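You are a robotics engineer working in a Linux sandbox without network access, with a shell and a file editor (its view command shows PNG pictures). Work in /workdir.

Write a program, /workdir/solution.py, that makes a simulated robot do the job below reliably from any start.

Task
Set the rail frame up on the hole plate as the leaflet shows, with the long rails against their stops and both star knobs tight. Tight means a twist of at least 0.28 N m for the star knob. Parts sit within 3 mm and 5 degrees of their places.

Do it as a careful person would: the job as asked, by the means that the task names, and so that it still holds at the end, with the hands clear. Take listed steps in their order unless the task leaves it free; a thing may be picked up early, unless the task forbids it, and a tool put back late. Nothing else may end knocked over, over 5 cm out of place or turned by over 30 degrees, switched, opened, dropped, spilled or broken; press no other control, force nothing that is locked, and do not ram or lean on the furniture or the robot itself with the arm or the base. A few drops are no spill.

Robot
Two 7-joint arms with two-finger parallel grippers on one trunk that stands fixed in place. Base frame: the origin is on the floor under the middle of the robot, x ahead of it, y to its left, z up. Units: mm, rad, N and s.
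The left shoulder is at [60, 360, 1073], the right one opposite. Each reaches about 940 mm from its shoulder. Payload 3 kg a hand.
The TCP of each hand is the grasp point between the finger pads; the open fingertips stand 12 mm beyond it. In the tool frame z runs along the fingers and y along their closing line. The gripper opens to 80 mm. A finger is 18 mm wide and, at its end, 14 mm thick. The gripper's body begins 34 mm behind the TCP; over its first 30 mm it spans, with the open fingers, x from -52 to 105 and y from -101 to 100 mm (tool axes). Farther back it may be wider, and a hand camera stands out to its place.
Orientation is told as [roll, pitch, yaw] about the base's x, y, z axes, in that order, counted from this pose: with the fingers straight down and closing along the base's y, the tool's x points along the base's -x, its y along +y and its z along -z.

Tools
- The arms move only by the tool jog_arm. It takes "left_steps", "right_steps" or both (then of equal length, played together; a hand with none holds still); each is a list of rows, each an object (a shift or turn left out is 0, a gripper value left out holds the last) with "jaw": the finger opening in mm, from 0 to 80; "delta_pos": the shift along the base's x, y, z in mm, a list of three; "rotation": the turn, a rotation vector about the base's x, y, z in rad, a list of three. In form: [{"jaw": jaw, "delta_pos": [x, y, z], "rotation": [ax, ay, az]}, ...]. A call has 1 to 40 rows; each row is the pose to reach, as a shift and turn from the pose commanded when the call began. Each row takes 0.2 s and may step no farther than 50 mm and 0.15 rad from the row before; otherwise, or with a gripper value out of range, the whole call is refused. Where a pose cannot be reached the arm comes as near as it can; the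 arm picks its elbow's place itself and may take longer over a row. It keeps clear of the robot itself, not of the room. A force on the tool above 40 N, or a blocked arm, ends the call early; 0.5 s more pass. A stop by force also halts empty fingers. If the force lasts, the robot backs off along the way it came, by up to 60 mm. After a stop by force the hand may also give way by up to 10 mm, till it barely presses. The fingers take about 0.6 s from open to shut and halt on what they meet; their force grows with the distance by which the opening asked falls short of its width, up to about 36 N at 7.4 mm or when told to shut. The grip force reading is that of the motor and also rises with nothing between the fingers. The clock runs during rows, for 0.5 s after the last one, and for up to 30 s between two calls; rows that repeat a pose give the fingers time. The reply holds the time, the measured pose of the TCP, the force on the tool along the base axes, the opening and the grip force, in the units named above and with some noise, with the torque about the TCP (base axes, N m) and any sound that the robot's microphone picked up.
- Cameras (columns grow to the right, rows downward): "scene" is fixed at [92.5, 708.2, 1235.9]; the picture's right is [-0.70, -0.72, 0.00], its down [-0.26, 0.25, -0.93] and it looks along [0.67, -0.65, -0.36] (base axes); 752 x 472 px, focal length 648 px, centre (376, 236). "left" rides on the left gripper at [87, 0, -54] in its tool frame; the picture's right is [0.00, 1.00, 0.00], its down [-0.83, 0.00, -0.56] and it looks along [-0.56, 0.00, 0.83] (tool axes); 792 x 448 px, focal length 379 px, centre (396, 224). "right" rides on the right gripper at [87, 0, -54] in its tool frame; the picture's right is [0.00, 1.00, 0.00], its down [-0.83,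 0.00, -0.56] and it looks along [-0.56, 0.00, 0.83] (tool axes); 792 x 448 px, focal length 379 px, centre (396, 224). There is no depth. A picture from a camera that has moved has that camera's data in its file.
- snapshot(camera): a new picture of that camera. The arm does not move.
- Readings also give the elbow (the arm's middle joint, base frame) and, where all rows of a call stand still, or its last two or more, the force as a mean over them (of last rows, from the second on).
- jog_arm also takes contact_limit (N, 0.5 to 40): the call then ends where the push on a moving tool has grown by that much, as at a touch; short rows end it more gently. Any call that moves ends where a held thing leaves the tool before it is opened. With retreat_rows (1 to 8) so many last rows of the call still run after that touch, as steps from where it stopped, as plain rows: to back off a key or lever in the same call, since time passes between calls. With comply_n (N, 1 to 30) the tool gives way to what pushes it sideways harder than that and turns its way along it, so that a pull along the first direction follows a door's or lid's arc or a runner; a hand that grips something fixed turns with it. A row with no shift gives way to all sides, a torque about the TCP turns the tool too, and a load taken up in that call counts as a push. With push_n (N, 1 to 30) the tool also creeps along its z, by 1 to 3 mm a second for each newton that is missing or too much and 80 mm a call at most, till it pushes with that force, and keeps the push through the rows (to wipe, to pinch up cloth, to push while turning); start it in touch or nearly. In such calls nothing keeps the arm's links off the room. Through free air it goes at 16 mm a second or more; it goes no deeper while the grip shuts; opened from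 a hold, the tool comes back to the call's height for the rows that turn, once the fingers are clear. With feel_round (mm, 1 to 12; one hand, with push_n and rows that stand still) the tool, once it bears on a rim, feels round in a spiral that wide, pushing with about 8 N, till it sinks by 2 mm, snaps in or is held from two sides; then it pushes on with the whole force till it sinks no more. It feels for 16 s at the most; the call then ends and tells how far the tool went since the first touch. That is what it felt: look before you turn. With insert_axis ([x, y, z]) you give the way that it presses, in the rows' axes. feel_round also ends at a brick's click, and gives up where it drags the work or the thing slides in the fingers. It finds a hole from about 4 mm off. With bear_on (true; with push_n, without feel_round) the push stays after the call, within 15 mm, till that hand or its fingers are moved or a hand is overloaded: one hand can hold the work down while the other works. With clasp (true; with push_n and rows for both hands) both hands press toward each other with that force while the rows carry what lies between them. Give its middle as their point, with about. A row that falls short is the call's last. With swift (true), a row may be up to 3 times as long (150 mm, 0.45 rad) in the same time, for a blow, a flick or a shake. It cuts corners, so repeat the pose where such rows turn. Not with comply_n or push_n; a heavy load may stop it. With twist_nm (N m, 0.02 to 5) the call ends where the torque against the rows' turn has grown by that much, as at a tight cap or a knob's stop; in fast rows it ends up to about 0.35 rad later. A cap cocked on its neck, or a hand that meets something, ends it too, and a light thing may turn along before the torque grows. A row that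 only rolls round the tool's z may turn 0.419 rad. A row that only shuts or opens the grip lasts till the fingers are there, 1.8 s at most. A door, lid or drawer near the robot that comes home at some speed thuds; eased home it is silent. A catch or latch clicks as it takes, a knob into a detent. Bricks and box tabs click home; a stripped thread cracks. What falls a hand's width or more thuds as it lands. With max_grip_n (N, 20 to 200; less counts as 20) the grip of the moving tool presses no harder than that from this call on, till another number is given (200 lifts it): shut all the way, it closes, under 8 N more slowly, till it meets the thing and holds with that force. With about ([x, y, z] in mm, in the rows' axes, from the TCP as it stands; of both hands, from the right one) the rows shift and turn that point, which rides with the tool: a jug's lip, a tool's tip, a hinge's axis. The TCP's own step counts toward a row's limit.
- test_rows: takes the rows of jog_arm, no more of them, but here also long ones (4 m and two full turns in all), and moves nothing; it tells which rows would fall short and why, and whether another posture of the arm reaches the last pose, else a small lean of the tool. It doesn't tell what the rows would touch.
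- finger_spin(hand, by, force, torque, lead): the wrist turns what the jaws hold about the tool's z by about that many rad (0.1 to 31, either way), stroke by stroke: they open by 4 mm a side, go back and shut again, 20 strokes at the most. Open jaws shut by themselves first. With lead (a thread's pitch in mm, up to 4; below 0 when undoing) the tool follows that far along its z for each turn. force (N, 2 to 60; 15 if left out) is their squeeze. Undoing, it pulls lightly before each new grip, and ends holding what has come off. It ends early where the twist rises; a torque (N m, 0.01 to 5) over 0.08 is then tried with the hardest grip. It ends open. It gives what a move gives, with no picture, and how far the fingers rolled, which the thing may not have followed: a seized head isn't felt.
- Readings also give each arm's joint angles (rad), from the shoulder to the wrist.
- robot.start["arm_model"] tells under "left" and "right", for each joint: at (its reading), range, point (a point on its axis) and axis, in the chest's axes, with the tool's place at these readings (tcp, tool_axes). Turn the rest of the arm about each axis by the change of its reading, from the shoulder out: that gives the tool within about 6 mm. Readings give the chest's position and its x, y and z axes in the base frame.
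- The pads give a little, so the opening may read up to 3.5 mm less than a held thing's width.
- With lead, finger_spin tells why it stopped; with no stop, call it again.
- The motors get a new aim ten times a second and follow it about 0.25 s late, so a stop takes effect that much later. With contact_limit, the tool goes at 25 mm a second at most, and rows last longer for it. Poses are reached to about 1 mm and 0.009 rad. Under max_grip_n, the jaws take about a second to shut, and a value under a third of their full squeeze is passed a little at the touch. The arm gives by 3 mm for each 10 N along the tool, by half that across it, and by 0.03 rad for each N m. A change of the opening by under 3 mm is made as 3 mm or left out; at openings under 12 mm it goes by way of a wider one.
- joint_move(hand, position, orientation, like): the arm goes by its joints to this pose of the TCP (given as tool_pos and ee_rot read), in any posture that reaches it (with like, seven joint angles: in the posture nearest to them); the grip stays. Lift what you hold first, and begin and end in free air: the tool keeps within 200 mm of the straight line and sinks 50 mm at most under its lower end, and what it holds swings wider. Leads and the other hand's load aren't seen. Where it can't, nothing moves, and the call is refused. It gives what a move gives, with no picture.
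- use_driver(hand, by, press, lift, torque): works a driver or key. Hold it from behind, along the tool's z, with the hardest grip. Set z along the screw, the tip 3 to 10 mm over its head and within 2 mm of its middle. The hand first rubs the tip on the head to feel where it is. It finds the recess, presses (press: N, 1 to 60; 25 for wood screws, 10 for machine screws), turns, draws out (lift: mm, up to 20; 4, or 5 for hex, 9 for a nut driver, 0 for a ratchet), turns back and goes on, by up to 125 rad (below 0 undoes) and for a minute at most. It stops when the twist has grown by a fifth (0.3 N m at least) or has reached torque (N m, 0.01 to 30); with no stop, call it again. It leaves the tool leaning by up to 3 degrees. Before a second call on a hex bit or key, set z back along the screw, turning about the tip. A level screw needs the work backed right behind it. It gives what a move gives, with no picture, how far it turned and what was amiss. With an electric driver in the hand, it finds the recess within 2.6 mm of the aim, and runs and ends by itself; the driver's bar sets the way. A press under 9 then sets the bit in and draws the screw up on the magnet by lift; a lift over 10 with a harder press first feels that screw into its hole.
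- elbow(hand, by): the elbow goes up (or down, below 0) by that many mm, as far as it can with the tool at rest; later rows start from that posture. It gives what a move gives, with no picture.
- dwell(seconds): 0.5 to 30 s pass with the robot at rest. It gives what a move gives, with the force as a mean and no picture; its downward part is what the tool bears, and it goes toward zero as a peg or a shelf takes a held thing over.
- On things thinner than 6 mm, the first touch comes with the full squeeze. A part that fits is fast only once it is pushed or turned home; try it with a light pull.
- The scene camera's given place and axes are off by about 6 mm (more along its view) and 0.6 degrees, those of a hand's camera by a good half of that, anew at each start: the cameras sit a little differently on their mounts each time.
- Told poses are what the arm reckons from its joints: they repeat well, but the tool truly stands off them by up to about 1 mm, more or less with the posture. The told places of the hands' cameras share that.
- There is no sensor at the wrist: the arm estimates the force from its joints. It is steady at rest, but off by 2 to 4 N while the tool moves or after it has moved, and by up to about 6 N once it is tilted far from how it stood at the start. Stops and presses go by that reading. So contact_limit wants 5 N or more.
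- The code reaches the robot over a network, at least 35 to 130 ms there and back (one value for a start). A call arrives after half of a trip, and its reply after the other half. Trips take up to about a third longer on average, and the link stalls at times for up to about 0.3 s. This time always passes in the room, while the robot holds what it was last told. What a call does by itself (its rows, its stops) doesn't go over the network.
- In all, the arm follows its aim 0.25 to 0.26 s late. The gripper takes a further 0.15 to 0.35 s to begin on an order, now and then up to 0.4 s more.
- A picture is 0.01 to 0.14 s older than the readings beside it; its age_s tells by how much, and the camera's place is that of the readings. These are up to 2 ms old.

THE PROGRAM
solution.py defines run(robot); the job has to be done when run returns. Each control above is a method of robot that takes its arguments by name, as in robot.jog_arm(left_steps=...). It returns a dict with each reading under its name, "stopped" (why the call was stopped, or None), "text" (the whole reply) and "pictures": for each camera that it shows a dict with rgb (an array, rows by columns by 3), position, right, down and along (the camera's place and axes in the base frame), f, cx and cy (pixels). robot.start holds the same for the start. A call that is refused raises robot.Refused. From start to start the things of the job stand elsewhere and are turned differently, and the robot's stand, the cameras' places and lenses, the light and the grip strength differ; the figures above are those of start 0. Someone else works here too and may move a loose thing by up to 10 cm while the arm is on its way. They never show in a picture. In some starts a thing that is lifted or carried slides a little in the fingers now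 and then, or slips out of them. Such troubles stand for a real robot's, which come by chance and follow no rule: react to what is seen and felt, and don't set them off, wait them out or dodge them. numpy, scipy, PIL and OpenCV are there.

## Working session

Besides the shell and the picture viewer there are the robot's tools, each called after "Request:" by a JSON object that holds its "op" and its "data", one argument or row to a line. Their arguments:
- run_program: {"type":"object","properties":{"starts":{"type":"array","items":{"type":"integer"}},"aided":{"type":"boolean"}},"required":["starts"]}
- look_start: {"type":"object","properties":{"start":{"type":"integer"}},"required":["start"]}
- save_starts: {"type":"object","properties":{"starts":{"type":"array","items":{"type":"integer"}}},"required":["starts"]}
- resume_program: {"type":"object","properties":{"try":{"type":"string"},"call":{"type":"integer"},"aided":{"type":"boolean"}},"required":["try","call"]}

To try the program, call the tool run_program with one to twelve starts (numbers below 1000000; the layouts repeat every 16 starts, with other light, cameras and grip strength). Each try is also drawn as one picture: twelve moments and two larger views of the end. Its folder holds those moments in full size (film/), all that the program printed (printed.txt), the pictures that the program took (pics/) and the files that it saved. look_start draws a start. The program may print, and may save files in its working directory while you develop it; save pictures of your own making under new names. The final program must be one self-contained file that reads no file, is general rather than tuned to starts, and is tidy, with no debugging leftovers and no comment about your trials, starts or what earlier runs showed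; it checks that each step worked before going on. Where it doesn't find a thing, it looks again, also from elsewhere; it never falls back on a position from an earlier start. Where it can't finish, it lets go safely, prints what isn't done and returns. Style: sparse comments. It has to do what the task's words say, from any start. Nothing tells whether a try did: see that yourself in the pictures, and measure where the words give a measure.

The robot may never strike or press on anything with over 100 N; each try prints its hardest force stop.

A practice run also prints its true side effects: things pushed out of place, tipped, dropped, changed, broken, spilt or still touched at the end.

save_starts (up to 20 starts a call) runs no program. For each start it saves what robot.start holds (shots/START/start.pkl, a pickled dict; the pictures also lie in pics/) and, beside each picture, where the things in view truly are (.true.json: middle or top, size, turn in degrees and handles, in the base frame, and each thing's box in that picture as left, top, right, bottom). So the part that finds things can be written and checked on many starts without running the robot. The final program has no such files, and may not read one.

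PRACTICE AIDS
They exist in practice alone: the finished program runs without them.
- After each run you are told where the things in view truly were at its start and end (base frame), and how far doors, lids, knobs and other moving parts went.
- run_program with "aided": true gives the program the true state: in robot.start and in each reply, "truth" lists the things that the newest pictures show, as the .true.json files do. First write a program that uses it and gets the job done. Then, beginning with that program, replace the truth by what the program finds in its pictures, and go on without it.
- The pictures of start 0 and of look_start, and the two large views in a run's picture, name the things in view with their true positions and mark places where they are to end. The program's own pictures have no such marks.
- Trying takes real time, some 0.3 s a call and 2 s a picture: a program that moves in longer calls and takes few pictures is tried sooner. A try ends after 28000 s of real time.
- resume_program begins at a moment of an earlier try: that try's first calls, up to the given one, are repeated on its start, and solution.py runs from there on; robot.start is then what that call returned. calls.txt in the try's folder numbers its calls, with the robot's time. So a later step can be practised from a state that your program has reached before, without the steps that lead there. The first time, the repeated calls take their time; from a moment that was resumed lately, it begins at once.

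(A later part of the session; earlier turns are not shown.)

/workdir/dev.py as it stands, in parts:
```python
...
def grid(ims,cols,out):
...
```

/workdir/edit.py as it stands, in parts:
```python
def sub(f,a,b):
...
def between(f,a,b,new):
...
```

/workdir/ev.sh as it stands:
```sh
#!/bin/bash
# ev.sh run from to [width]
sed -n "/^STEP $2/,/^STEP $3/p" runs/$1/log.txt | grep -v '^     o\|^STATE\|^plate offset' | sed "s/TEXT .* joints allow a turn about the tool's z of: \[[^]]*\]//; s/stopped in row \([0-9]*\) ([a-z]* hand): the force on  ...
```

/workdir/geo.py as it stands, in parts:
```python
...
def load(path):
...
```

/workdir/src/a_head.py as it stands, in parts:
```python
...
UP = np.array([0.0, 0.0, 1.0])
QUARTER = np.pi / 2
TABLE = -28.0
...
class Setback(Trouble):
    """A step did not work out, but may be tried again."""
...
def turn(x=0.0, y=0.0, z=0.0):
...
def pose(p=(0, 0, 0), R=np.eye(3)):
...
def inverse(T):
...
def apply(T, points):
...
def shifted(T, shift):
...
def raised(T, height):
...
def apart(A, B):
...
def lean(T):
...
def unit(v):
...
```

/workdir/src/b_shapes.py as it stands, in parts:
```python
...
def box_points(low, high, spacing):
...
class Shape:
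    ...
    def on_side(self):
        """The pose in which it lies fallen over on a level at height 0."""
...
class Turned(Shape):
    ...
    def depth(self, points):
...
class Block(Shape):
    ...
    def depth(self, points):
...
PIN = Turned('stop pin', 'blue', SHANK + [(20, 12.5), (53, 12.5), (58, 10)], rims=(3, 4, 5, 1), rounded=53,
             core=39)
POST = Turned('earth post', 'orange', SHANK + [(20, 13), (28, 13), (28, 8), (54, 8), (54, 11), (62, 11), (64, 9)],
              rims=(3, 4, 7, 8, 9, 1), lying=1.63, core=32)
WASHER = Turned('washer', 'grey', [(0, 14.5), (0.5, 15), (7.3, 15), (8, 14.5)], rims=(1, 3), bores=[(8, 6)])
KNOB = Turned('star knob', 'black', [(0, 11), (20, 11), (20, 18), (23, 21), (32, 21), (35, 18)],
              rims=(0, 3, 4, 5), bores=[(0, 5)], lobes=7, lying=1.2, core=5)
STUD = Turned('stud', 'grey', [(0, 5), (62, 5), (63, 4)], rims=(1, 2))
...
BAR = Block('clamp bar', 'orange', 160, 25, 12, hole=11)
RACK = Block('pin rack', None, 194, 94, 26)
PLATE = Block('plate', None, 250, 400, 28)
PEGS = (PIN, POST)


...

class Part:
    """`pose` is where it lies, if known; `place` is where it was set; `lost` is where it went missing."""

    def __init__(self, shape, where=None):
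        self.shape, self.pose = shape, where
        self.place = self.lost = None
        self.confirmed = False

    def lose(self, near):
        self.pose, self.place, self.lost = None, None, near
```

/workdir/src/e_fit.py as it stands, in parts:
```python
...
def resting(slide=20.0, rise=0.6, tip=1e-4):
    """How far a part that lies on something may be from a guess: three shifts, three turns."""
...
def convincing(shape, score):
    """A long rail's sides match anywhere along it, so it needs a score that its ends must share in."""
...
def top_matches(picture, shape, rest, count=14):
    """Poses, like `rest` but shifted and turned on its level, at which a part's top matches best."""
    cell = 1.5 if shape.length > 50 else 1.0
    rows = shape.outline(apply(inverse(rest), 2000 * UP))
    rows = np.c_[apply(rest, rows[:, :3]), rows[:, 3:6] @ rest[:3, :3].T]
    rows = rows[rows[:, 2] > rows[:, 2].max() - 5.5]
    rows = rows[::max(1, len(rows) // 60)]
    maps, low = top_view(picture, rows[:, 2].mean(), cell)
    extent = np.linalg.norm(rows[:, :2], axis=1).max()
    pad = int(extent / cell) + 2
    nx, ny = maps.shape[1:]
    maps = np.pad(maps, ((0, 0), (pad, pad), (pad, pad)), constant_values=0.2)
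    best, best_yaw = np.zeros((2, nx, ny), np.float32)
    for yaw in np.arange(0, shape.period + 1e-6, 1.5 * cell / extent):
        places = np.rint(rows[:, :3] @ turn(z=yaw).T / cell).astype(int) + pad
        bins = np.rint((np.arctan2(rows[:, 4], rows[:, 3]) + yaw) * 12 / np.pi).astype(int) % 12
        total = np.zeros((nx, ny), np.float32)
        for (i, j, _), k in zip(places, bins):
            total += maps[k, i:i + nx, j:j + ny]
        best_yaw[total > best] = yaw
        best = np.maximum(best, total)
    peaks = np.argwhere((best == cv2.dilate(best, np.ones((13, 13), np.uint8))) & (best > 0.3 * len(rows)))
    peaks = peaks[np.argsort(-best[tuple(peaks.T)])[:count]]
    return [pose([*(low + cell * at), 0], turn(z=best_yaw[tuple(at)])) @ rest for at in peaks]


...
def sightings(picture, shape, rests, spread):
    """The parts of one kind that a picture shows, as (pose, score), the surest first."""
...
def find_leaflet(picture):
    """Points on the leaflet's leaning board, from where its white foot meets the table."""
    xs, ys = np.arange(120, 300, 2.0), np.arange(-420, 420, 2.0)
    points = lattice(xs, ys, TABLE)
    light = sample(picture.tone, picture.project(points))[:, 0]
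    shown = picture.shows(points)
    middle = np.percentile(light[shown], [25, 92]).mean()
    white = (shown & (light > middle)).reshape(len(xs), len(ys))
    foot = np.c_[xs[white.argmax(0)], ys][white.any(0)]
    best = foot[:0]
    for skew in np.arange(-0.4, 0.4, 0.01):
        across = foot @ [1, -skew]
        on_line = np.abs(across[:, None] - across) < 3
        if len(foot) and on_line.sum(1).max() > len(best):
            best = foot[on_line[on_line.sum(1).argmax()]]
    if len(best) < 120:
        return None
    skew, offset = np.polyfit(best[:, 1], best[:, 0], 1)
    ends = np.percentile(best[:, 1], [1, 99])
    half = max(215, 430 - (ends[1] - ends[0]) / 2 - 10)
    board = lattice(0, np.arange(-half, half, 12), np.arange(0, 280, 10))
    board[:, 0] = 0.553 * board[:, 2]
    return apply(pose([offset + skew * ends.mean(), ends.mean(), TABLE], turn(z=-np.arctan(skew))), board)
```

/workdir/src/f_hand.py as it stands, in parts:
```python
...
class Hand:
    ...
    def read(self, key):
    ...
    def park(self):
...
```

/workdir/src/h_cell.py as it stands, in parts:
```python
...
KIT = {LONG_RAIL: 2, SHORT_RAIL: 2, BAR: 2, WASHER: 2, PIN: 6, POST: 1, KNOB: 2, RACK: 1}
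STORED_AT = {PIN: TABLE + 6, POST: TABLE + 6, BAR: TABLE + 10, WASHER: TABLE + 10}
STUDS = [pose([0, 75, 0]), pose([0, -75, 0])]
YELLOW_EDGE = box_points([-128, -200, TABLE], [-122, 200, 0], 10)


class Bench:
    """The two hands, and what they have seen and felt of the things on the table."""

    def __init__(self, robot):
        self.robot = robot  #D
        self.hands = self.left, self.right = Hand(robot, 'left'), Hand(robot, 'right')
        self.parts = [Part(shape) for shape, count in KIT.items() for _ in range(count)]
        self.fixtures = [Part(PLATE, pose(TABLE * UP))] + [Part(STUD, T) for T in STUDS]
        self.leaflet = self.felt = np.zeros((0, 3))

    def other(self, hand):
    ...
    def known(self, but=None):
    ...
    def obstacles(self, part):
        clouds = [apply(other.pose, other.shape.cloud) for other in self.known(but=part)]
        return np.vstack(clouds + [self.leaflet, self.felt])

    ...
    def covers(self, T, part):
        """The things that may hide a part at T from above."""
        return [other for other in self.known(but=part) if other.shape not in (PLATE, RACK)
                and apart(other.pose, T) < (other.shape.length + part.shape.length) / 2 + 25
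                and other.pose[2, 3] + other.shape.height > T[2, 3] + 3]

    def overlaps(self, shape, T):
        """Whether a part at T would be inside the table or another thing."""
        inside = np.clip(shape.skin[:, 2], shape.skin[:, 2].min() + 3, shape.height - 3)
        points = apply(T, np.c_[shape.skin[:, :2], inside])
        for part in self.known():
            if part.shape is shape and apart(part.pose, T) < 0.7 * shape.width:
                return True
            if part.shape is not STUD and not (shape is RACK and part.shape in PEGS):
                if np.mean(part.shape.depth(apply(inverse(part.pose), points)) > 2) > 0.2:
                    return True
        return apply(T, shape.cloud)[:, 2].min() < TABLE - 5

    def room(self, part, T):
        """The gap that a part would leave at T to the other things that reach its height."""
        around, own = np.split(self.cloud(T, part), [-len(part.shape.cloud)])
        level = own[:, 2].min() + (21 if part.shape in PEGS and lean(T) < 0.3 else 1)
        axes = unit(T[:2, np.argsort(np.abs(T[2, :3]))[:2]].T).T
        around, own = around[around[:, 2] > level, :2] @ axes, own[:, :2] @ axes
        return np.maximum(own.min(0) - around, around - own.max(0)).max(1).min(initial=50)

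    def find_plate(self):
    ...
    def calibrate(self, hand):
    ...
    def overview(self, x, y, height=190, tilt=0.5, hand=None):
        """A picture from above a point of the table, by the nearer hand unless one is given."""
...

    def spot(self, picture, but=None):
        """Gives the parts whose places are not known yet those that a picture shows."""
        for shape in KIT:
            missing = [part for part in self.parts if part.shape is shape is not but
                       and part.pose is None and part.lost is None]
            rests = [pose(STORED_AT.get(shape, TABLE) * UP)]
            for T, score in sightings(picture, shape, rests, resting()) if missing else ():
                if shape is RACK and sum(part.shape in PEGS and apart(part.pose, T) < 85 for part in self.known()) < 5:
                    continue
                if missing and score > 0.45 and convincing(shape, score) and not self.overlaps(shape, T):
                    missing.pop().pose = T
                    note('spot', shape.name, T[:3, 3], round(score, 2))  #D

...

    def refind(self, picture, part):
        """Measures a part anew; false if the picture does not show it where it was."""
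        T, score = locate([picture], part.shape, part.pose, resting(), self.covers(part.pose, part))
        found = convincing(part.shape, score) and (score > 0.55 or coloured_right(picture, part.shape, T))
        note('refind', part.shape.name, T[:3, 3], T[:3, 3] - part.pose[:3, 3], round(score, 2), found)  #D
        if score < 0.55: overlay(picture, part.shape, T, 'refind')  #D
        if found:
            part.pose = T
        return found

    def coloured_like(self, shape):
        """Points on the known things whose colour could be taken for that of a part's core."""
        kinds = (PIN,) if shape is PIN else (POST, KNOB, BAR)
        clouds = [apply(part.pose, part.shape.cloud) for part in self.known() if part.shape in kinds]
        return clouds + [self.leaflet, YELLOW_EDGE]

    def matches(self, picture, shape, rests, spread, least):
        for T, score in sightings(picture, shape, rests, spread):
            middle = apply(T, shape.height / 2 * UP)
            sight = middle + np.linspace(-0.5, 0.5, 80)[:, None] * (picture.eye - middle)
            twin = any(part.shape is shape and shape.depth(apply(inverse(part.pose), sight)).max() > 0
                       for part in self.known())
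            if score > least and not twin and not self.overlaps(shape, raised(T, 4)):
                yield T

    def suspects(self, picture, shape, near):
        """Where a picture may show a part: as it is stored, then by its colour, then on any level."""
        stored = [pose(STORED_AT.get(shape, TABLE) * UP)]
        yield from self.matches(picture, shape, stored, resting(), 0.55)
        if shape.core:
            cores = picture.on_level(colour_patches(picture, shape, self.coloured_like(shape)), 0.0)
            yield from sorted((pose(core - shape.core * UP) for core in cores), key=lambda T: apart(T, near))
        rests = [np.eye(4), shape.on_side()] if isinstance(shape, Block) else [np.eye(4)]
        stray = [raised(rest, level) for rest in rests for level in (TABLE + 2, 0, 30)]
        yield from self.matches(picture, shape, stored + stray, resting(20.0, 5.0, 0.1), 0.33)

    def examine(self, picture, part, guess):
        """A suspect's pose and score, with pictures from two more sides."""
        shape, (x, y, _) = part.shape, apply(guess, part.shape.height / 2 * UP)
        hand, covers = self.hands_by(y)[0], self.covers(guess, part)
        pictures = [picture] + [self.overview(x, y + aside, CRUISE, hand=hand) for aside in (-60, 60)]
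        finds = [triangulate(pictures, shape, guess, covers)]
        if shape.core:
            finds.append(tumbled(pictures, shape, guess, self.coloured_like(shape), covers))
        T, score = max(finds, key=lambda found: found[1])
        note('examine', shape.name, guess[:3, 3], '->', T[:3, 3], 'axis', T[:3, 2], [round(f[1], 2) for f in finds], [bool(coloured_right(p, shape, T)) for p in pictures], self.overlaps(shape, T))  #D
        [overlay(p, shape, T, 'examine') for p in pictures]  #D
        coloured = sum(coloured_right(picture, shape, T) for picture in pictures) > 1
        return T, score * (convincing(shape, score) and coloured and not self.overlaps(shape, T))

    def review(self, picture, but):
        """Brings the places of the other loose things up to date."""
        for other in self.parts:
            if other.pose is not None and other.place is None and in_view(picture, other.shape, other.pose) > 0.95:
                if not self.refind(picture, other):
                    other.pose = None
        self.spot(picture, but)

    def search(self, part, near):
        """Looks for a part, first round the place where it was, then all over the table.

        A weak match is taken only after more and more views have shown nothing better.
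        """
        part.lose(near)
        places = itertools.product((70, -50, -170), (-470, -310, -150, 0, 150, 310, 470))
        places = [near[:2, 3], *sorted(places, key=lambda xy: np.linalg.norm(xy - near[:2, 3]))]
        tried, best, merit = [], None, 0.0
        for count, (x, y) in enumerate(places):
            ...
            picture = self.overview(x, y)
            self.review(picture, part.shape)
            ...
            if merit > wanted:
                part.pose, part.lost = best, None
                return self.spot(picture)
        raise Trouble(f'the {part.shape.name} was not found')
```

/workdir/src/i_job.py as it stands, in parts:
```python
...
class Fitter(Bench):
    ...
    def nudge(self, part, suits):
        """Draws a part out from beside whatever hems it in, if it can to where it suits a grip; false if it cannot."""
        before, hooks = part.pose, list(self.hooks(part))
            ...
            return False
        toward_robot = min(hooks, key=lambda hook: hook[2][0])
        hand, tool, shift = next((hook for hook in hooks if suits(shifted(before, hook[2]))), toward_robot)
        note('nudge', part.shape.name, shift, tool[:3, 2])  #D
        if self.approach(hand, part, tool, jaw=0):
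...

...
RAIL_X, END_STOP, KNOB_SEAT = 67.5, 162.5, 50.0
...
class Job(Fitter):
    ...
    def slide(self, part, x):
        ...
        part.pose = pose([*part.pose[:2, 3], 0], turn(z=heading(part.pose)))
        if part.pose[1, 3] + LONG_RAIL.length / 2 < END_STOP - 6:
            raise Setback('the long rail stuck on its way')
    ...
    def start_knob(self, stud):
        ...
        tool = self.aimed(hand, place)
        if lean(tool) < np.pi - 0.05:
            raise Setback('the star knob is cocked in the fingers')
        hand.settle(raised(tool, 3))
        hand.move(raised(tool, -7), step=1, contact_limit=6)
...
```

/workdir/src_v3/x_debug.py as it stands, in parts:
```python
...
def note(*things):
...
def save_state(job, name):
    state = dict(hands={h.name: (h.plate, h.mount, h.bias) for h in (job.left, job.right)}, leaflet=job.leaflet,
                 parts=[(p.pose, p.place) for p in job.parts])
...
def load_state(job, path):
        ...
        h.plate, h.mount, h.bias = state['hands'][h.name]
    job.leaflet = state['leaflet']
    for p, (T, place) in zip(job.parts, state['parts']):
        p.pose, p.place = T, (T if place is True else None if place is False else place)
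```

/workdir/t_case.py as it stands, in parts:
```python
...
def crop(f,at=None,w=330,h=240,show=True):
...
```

```bash
cd /workdir && python -c "
from t_case import *
fs=sorted(glob.glob('runs/020_start325/o*_examine_washer.pkl'))
fs=[f for f in fs if int(f.split('/o')[1][:3]) in (36,39,40,41,60,61,62,63)]
grid([cv2.resize(crop(f,(-73,-257,-17),260,200,show=False),None,fx=1.5,fy=1.5,interpolation=cv2.INTER_CUBIC) for f in fs],4,'tmp/s.png')
"
```

```text
(no output)
```

View /workdir/tmp/s.png

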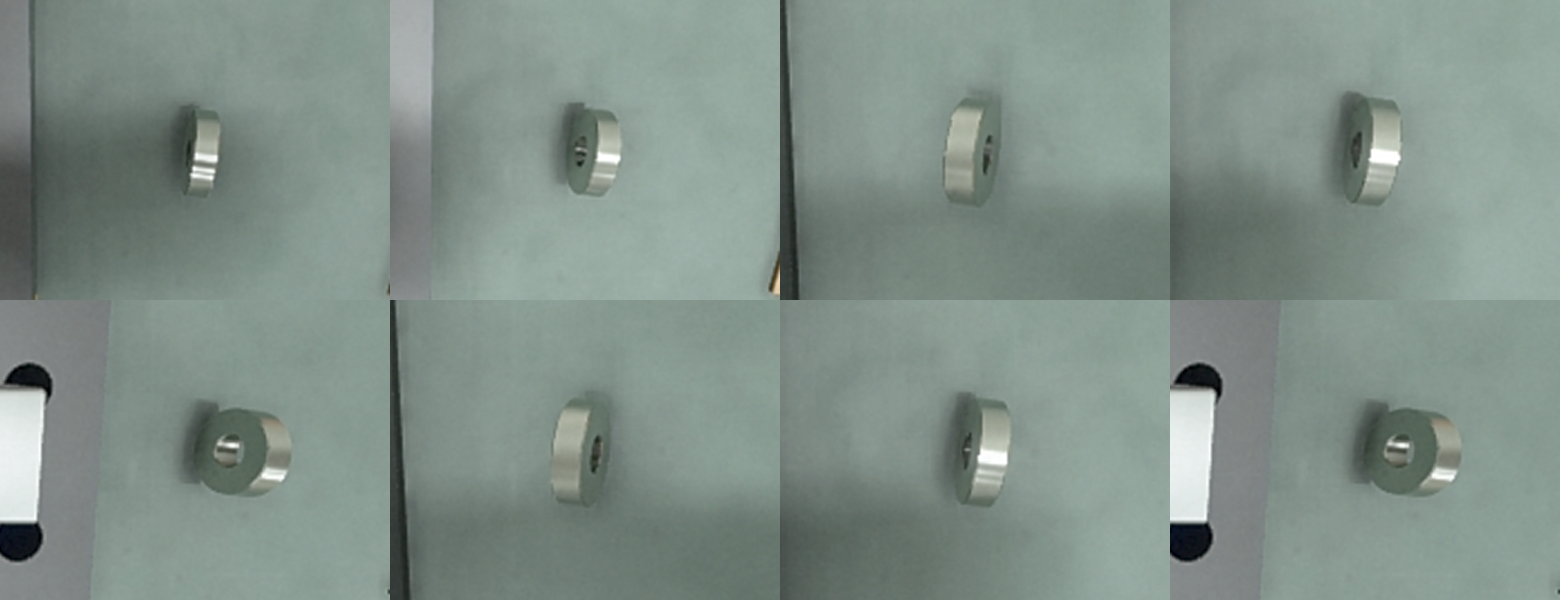

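```bash
cd /workdir && grep -h "^leaflet" runs/020_*/log.txt runs/019_*/log.txt | python -c "
import sys,re,numpy as np
for l in sys.stdin:
    v=[float(x) for x in re.findall(r'-?\d+\.?\d*',l)]
    print(np.round([np.hypot(v[0]-v[3],v[1]-v[4])+12,(v[0]+v[3])/2,(v[1]+v[4])/2+6]),end=' ')
"; echo; python - <<'E'
import json,glob
for f in sorted(glob.glob('/workdir/shots/*/pics/*scene*.true.json'))[:16]:
    d=json.load(open(f))
    d=d if isinstance(d,list) else d.get('things') or d.get('truth') or list(d.values())[0]
    for t in d:
        if 'leaf' in t['name'] or 'sheet' in t['name']: print(f.split('/')[3],{k:t[k] for k in t if k in('name','centre','size','yaw')})
E
./ev.sh 020_start330 'far long' 'near long' 170; cat runs/020_start330/printed.txt
```

```text
[ 432.  153. -104.] [456. 171. -34.] [432. 168. -22.] [432. 157. -58.] [432. 184. -67.] [432. 188. -31.] [432. 233. -22.] [444. 183. 118.] [432. 203.  34.] [432. 170.  15.] [432. 199.  76.] [432. 189.  59.] [ 432.  153. -104.] [456. 172. -32.] [432. 168. -22.] [432. 185. -65.] [432. 187. -31.] [432. 233. -24.] [456. 182. 114.] [432. 170.  15.] [444. 201.  80.] [432. 189.  58.] [468. 213. -56.] [444. 150. -18.] 
STEP far long rail 435
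 444.7 l jog 40 [-256.66 385.78 236.66] F [1.2, 0.5, -1.6] jaw 50.5 0.0 
 447.2 l jog 10 [-309.9 489.51 259.56] F [0.3, -0.2, -0.2] jaw 50.5 0.1 
 455.1 r jog 37 [-184.67 -189.53 42.43] F [-3.3, 1.0, -0.2] jaw 50.5 0.0 
refind long rail [-186.03 -189.55 -27.72] [-1.2 0.13 0.2 ] 0.78 True
 456.6 r jog 4 [-186.34 -189.44 20.55] F [-1.2, -0.2, 0.3] jaw 50.5 0.0 
 458.3 r jog 6 c9.0 [-185.04 -189.53 0.15] F [-1.7, 0.0, -0.6] jaw 50.5 0.1 
 460.2 r jog 2 [-185.04 -189.53 0.15] F [-2.2, -0.3, -0.6] jaw 39.9 38.3 
 461.7 r jog 5 [-185.64 -190.03 27.55] F [-3.0, 0.9, -5.0] jaw 39.9 38.2 
 468.6 r jog 32 [ 65.13 -153.57 77.45] F [-2.0, 0.6, -6.1] jaw 39.9 38.5 
grip long rail [0.44 0.21 1.11] [ -0.29 -24.73 -6.65] 0.75 0.85
 470.0 r jog 2 [ 65.21 -152.67 68.92] F [-1.7, 1.4, -6.3] jaw 39.9 38.3 
 471.9 r jog 7 c9.0 [ 64.61 -152.07 58.52] F [-3.1, -0.2, -5.9] jaw 39.9 37.6 
 474.7 r jog 11 c9.0 [ 65.41 -153.07 29.82] F [-2.9, 1.1, 1.9] jaw 39.9 38.0 
 476.6 r jog 7 [ 64.71 -153.77 74.92] F [-2.0, -1.5, -4.9] jaw 39.9 37.8 
grip long rail [-0. 0.03 -0.21] [-0.04 -0.37 -0.26] 0.85 0.88
 477.9 r jog 2 [ 63.69 -151.56 67.87] F [-2.7, 0.7, -5.1] jaw 39.9 38.4 
 478.9 r jog 2 [ 64.19 -152.56 69.17] F [-2.2, 0.6, -4.5] jaw 39.9 37.7 
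 480.8 r jog 7 c9.0 [ 64.29 -152.06 59.17] F [-3.1, 0.5, -4.3] jaw 39.9 37.7 
 483.6 r jog 11 c9.0 [ 65.19 -152.16 29.67] F [-5.2, -0.8, 2.0] jaw 39.9 38.1 
 485.3 r jog 2 [ 65.09 -152.16 29.67] F [-3.0, -2.3, -1.3] jaw 50.9 0.1 
 486.9 r jog 5 [ 64.49 -152.66 69.47] F [-1.5, -0.6, -0.5] jaw 50.9 0.0 
sits long rail [ 0.23 -0.54 1.76] 2 0.84
 488.1 r jog 3 [ 64.18 -152.87 134.92] F [-2.4, -0.3, -1.4] jaw 50.9 0.1 
 490.5 r jog 9 [ 55.6 -304.11 71.02] F [-1.7, -0.3, -1.3] jaw 50.9 0.1 
refind long rail [ 65.85 -151.53 1.81] [0.79 2.11 0.05] 0.97 True
 491.9 r jog 4 [ 55.96 -301.89 50.2 ] F [-3.1, -0.7, -3.6] jaw 50.9 0.1 
 493.6 r jog 6 c9.0 [ 56.56 -301.79 30.2 ] F [-2.8, 0.3, -0.4] jaw 50.9 0.1 
 495.1 r jog 2 [ 56.46 -301.79 30.1 ] F [-3.1, 0.2, -0.5] jaw 39.9 38.4 
 498.2 r jog 13 c9.0 [ 66.16 -243.56 30.4 ] F [-2.6, -0.6, 3.3] jaw 39.9 38.2 
 500.2 r jog 9 c9.0 [ 66.98 -220.65 30.3 ] F [-1.1, 2.3, 1.8] jaw 39.9 38.4 TOUCH7
 501.6 r jog 4 c9.0 [ 68.35 -210.35 30.4 ] F [-3.7, -0.1, -1.2] jaw 39.9 38.5 TOUCH4
 502.6 r jog 2 c9.0 [ 68.04 -208.75 30.2 ] F [-1.6, -0.7, 0.5] jaw 39.9 38.2 
 503.7 r jog 12 c9.0 [ 68.42 -203.55 30.2 ] F [-3.1, 1.4, 0.6] jaw 39.9 38.0 TOUCH3
 504.8 r jog 11 c9.0 [ 68.42 -202.95 30.3 ] F [-3.0, -0.7, 1.9] jaw 39.9 38.1 TOUCH2
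 506.5 r jog 6 [ 67.38 -218.85 30.3 ] F [-3.0, 2.9, 5.4] jaw 39.9 37.7 
 508.4 r jog 14 c9.0 [ 68.6 -197.75 30.3 ] F [-2.1, 1.8, -1.0] jaw 39.9 37.9 TOUCH7
 510.9 r jog 10 c9.0 [ 68.48 -162.15 30.7 ] F [-2.2, 0.2, -0.2] jaw 39.9 37.9 TOUCH10
 512.0 r jog 3 c9.0 [ 67.37 -157.85 30.7 ] F [-3.3, -1.9, 0.6] jaw 39.9 38.5 
 513.0 r jog 12 c8 [ 67.46 -156.05 30.8 ] F [-4.0, 0.2, 1.3] jaw 39.9 38.3 TOUCH2
 514.4 r jog 2 [ 67.56 -156.95 29.2 ] F [-2.6, -0.5, -1.9] jaw 50.9 0.0 
 515.9 r jog 5 [ 68.16 -156.85 71.8 ] F [-1.5, 0.7, -1.5] jaw 50.9 0.0 
end at [65.58 -5.63 1.87]
SETBACK the long rail stuck on its way
 516.8 r jog 2 [ 66.46 -156.65 69.6 ] F [-1.9, 0.7, -2.1] jaw 50.9 0.0 
refind long rail [67.04 -6.7 0.14] [ 1.46 -1.07 0.14] 0.49 False
 518.3 r jog 3 [ 66.4 -156.83 135.3 ] F [-3.0, 0.0, -1.2] jaw 50.9 0.0 
 526.9 r jog 40 [ 35.38 -5.44 190.1 ] F [-3.2, 0.5, -2.2] jaw 79.8 0.0 
 544.4 r jog 3 [ 37.03 -70.44 134.55] F [-3.6, 0.9, -1.3] jaw 79.8 0.0 
 546.2 r jog 5 [ 37.13 50.4 134.94] F [-3.6, 0.4, 0.2] jaw 79.8 0.0 
examine long rail [66.76 -9.43 0.61] -> [66.77 -6.64 0.68] axis [ 0. -0. 1.] [np.float64(0.77)] [True, True, True] False
SETBACK the long rail could not be gripped at its end
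 555.9 r jog 40 [ 66.77 -156.6 104.94] F [-3.3, -0.1, -1.8] jaw 50.9 0.0 
 556.8 r jog 2 [ 66.67 -157.7 70.34] F [-2.7, -0.3, -1.6] jaw 50.9 0.1 
refind long rail [67.13 -6.08 0.88] [0.35 0.56 0.2 ] 0.73 True
 558.2 r jog 4 [ 67.43 -156.84 49.83] F [-4.3, 0.0, -1.7] jaw 50.9 0.1 
 560.0 r jog 6 c9.0 [ 66.33 -157.04 28.93] F [-2.2, 0.5, -2.6] jaw 50.9 0.0 
 562.2 r jog 2 [ 66.33 -157.14 28.23] F [-2.1, -0.3, -0.4] jaw 39.9 37.8 
 563.5 r jog 2 c9.0 [ 68.03 -156.74 28.73] F [-2.7, -0.3, -1.0] jaw 39.9 37.9 
 565.2 r jog 12 c8 [ 67.92 -153.84 28.93] F [-2.9, 1.8, -1.3] jaw 39.9 37.6 TOUCH6
 566.5 r jog 2 [ 68.12 -154.64 28.23] F [-3.3, 0.4, -1.0] jaw 50.9 0.1 
 568.1 r jog 5 [ 68.32 -154.54 70.53] F [-3.2, -0.5, -2.0] jaw 50.9 0.1 
end at [66.38 -2.86 1.15]
STEP near long rail 568
Setback: the long rail stuck on its way.
Setback: the long rail could not be gripped at its end.
The rail frame is set up, and both star knobs are tight.
```

```bash
cd /workdir && cp -r src src_v4 && cat edit.py && python - <<'E'
from edit import *
# shapes
sub('src/b_shapes.py', "rims=(1, 3), bores=[(8, 6)])", "rims=(1, 3), bores=[(0, 6), (8, 6)])")
sub('src/b_shapes.py', "PLATE = Block('plate', None, 250, 400, 28)\n", "PLATE = Block('plate', None, 250, 400, 28)\nLEAFLET = Block('leaflet', None, 450, 320, 60)\n")
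between('src/b_shapes.py', "class Part:", "    def lose(self, near)", '''class Part:
    """`pose` is where it lies, if known; `place` is where it was set; `lost` is where it went missing."""

    def __init__(self, shape, where=None):
        self.shape, self.pose = shape, where
        self.place = self.lost = None
        self.confirmed = False
        self.finds = []

    def share_inside(self, other):
        skin = self.shape.skin
        points = np.c_[skin[:, :2], np.minimum(np.maximum(skin[:, 2], skin[:, 2].min() + 3), self.shape.height - 3)]
        return np.mean(other.shape.depth(apply(inverse(other.pose) @ self.pose, points)) > 2)

    def clashes(self, other):
        if other.shape is self.shape and apart(other.pose, self.pose) < 0.7 * self.shape.width:
            return True
        return other.shape is not STUD and max(self.share_inside(other), other.share_inside(self)) > 0.2

''')
# fit
sub('src/e_fit.py', "    for yaw in np.arange(0, shape.period + 1e-6, 1.5 * cell / extent):", "    for yaw in np.arange(0, (np.pi if lean(rest) > 1 else shape.period) + 1e-6, 1.5 * cell / extent):")
sub('src/e_fit.py', '''"""Points on the leaflet's leaning board, from where its white foot meets the table."""''', '''"""The pose of the leaflet's leaning board, from where its white foot meets the table."""''')
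between('src/e_fit.py', "    if len(best) < 120:", "\n\n\n" , '''    if len(best) < 150:
        return None
    skew, offset = np.polyfit(best[:, 1], best[:, 0], 1)
    y = np.percentile(best[:, 1], [1, 99]).mean()
    foot = pose([offset + skew * y, y, TABLE], turn(z=-np.arctan(skew) - QUARTER) @ turn(x=1.066))
    return foot @ pose([0, LEAFLET.width / 2, -LEAFLET.height])''') if False else None
s=open('src/e_fit.py').read()
i=s.index("    if len(best) < 120:")
s=s[:i]+'''    if len(best) < 150:
        return None
    skew, offset = np.polyfit(best[:, 1], best[:, 0], 1)
    y = np.percentile(best[:, 1], [1, 99]).mean()
    board = pose([offset + skew * y, y, TABLE], turn(z=-np.arctan(skew) - QUARTER) @ turn(x=1.066))
    return board @ pose([0, LEAFLET.width / 2, -LEAFLET.height])


'''
open('src/e_fit.py','w').write(s)
# cell
f='src/h_cell.py'
sub(f, '''        self.fixtures = [Part(PLATE, pose(TABLE * UP))] + [Part(STUD, T) for T in STUDS]
        self.leaflet = self.felt = np.zeros((0, 3))
''', '''        self.leaflet = Part(LEAFLET)
        self.fixtures = [self.leaflet, Part(PLATE, pose(TABLE * UP))] + [Part(STUD, T) for T in STUDS]
        self.felt = np.zeros((0, 3))
''')
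sub(f, "np.vstack(clouds + [self.leaflet, self.felt])", "np.vstack(clouds + [self.felt])")
sub(f, "if other.shape not in (PLATE, RACK)\n", "if other.shape not in (PLATE, RACK, LEAFLET)\n")
between(f, "    def overlaps(self, shape, T):", "    def room(self, part, T):", '''    def overlaps(self, shape, T, score=0.0):
        """Whether a part at T would be inside the table or a thing; a clear sight overrules other loose kinds."""
        firm = (other for other in self.known() if score < 0.78 or other.shape is shape
                or other.place is not None or other in self.fixtures)
        return any(map(Part(shape, T).clashes, firm)) or apply(T, shape.cloud)[:, 2].min() < TABLE - 5

    def supported(self, shape, T):
        """Whether a part at T would rest on the table, its low tray or a known thing."""
        points = apply(T, shape.cloud)
        return points[:, 2].min() < TABLE + 16 or any(
            other.shape.depth(apply(inverse(other.pose), points)).max() > -5 for other in self.known())

''')
between(f, "    def spot(self, picture, but=None):", "    def refind(self, picture, part):", '''    def spot(self, pictures, but=None):
        """Gives the parts whose places are not known yet those that the pictures show, the surest first."""
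        def missing(shape):
            return [part for part in self.parts if part.shape is shape and part.pose is None and part.lost is None]

        finds = [(shape, *find) for shape in KIT if shape is not but and missing(shape) for picture in pictures
                 for find in sightings(picture, shape, [stored(shape)], resting())]
        for shape, T, score in sorted(finds, key=lambda find: (find[0] is RACK) - find[2]):
            if shape is RACK and sum(part.shape in PEGS and apart(part.pose, T) < 85 for part in self.known()) < 5:
                continue
            if missing(shape) and score > 0.45 and convincing(shape, score) and not self.overlaps(shape, T):
                missing(shape)[0].pose = T
                note('spot', shape.name, T[:3, 3], round(score, 2))  #D

    def survey(self):
        self.find_plate()
        pictures = []
        for hand in (self.right, self.left):
            self.other(hand).park()
            self.calibrate(hand)
            for y in (-30, 60, -120):
                if self.leaflet.pose is None:
                    self.leaflet.pose = find_leaflet(self.overview(40, y, tilt=0.8, hand=hand))
                    note('leaflet', self.leaflet.pose is not None and self.leaflet.pose[:3, 3])  #D
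            pictures += [self.overview(x, y * hand.side) for x, y in ((60, 350), (-80, 350), (-170, 190))]
        self.spot(pictures)
        for x, y in ((-150, 470), (0, 470), (0, 230), (-170, 0), (0, -230), (0, -470), (-150, -470)):
            if any(part.pose is None for part in self.parts):
                self.spot([self.overview(x, y)])

''')
sub(f, '''YELLOW_EDGE = box_points([-128, -200, TABLE], [-122, 200, 0], 10)
''', '''YELLOW_EDGE = box_points([-128, -200, TABLE], [-122, 200, 0], 10)


def stored(shape):
    return pose(STORED_AT.get(shape, TABLE) * UP)
''')
sub(f, '''        kinds = (PIN,) if shape is PIN else (POST, KNOB, BAR)
        clouds = [apply(part.pose, part.shape.cloud) for part in self.known() if part.shape in kinds]
        return clouds + [self.leaflet, YELLOW_EDGE]
''', '''        kinds = (LEAFLET, PIN) if shape is PIN else (LEAFLET, POST, KNOB, BAR)
        return [apply(part.pose, part.shape.cloud) for part in self.known() if part.shape in kinds] + [YELLOW_EDGE]
''')
sub(f, "not self.overlaps(shape, raised(T, 4)):", "not self.overlaps(shape, raised(T, 4), score):")
sub(f, '''        stored = [pose(STORED_AT.get(shape, TABLE) * UP)]
        yield from self.matches(picture, shape, stored, resting(), 0.55)
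''', '''        yield from self.matches(picture, shape, [stored(shape)], resting(), 0.55)
''')
sub(f, "rests = [np.eye(4), shape.on_side()] if isinstance(shape, Block) else [np.eye(4)]", "rests = [np.eye(4)] if shape.core else [np.eye(4), shape.on_side()]")
sub(f, "self.matches(picture, shape, stored + stray, resting(20.0, 5.0, 0.1), 0.33)", "self.matches(picture, shape, [stored(shape), *stray], resting(20.0, 5.0, 0.1), 0.33)")
sub(f, "self.overlaps(shape, T))  #D", "self.overlaps(shape, T, score), self.supported(shape, T))  #D")
sub(f, '''        return T, score * (convincing(shape, score) and coloured and not self.overlaps(shape, T))
''', '''        possible = self.supported(shape, T) and not self.overlaps(shape, T, score)
        doubt = 0.08 * sum(apart(T, before) < 10 for before in part.finds)
        return T, (score - doubt) * (convincing(shape, score) and coloured and possible)
''')
sub(f, '''"""A suspect's pose and score, with pictures from two more sides."""''', '''"""A suspect's pose and merit, with pictures from two more sides; less where it was sought in vain before."""''')
sub(f, "        self.spot(picture, but)\n", "        self.spot([picture], but)\n")
sub(f, '''                part.pose, part.lost = best, None
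                return self.spot(picture)
''', '''                for other in filter(Part(part.shape, best).clashes, self.known()):
                    other.pose = None
                part.pose, part.lost = best, None
                part.finds.append(best)
                return self.spot([picture])
''')
f='src/i_job.py'
sub(f, '''        toward_robot = min(hooks, key=lambda hook: hook[2][0])
        hand, tool, shift = next((hook for hook in hooks if suits(shifted(before, hook[2]))), toward_robot)
''', '''        if part.shape is WASHER and lean(before) > 1.2:
            hand, tool, shift = max(hooks, key=lambda hook: abs(unit(hook[2]) @ before[:3, 2]).round(1))
        else:
            toward_robot = min(hooks, key=lambda hook: hook[2][0])
            hand, tool, shift = next((hook for hook in hooks if suits(shifted(before, hook[2]))), toward_robot)
''')
sub(f, '''"""Draws a part out from beside whatever hems it in, if it can to where it suits a grip; false if it cannot."""''', '''"""Draws a part out to where it suits a grip, or tips a washer off its edge; false if there is no way to."""''')
sub(f, "< END_STOP - 6:", "< END_STOP - 10:")
sub(f, '''        if lean(tool) < np.pi - 0.05:
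            raise Setback('the star knob is cocked in the fingers')
''', '''        if lean(tool) < np.pi - 0.05 or hand.grip[2, 3] > KNOB.height + 1:
            raise Setback('the star knob has slid in the fingers')
''')
f='src/x_debug.py'
sub(f, "leaflet=job.leaflet,", "leaflet=job.leaflet.pose,")
sub(f, "    job.leaflet = state['leaflet']\n", '''    L = state['leaflet']
    if L is not None and L.shape != (4, 4):
        a, b = L[0], L[-28]
        L = pose((a + b) / 2 + [0, 6, 0], turn(z=np.arctan2(*(a - b)[1::-1])) @ turn(x=1.066)) @ pose([0, 160, -60])
    job.leaflet.pose = L
''')
E
./build.sh; grep -n "leaflet" t_*.py src/y_*.py | head
```

```text
def sub(f,a,b):
    f='/workdir/src/'+f
    s=open(f).read(); assert s.count(a)==1,(f,s.count(a),a); open(f,'w').write(s.replace(a,b))
def between(f,a,b,new):
    f='/workdir/src/'+f
    s=open(f).read(); assert s.count(a)==1,(f,a); i=s.index(a); j=s.index(b,i+1) if b else len(s); open(f,'w').write(s[:i]+new+s[j:])
t_mc.py:4:for f in sorted(glob.glob('runs/01[39]_*/state_00.pkl')): LEAF[int(f[14:17])%16]=pickle.load(open(f,'rb'))['leaflet']
t_mc.py:7:    job=mk(st);job.leaflet=LEAF[st]
t_mc.py:34:        if np.min(np.linalg.norm(job.leaflet[::28,None,:2]-c[:,:2],axis=2))<7 or (c[:,0].max()>job.leaflet[::28,0].mean() and abs(xy[1])<230): continue
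t_mv.py:15:    rest=np.vstack([apply(p.pose,p.shape.cloud) for p in job.known() if p not in group]+[job.leaflet[job.leaflet[:,2]<20]])
t_why.py:16:    print(st,k,apply(T,shape.height/2*UP).round(),T[:3,2].round(2),'leaf x',job.leaflet[::28,0].mean().round(),sum(b[0]>0.5 for b in best),best[0][1:] if best else '',max([b[2] for b in best if b[3]<718],default=None))Traceback (most recent call last):
  File "<stdin>", line 3, in <module>
  File "/workdir/edit.py", line 3, in sub
    s=open(f).read(); assert s.count(a)==1,(f,s.count(a),a); open(f,'w').write(s.replace(a,b))
      ~~~~^^^
FileNotFoundError: [Errno 2] No such file or directory: '/workdir/src/src/b_shapes.py'
```

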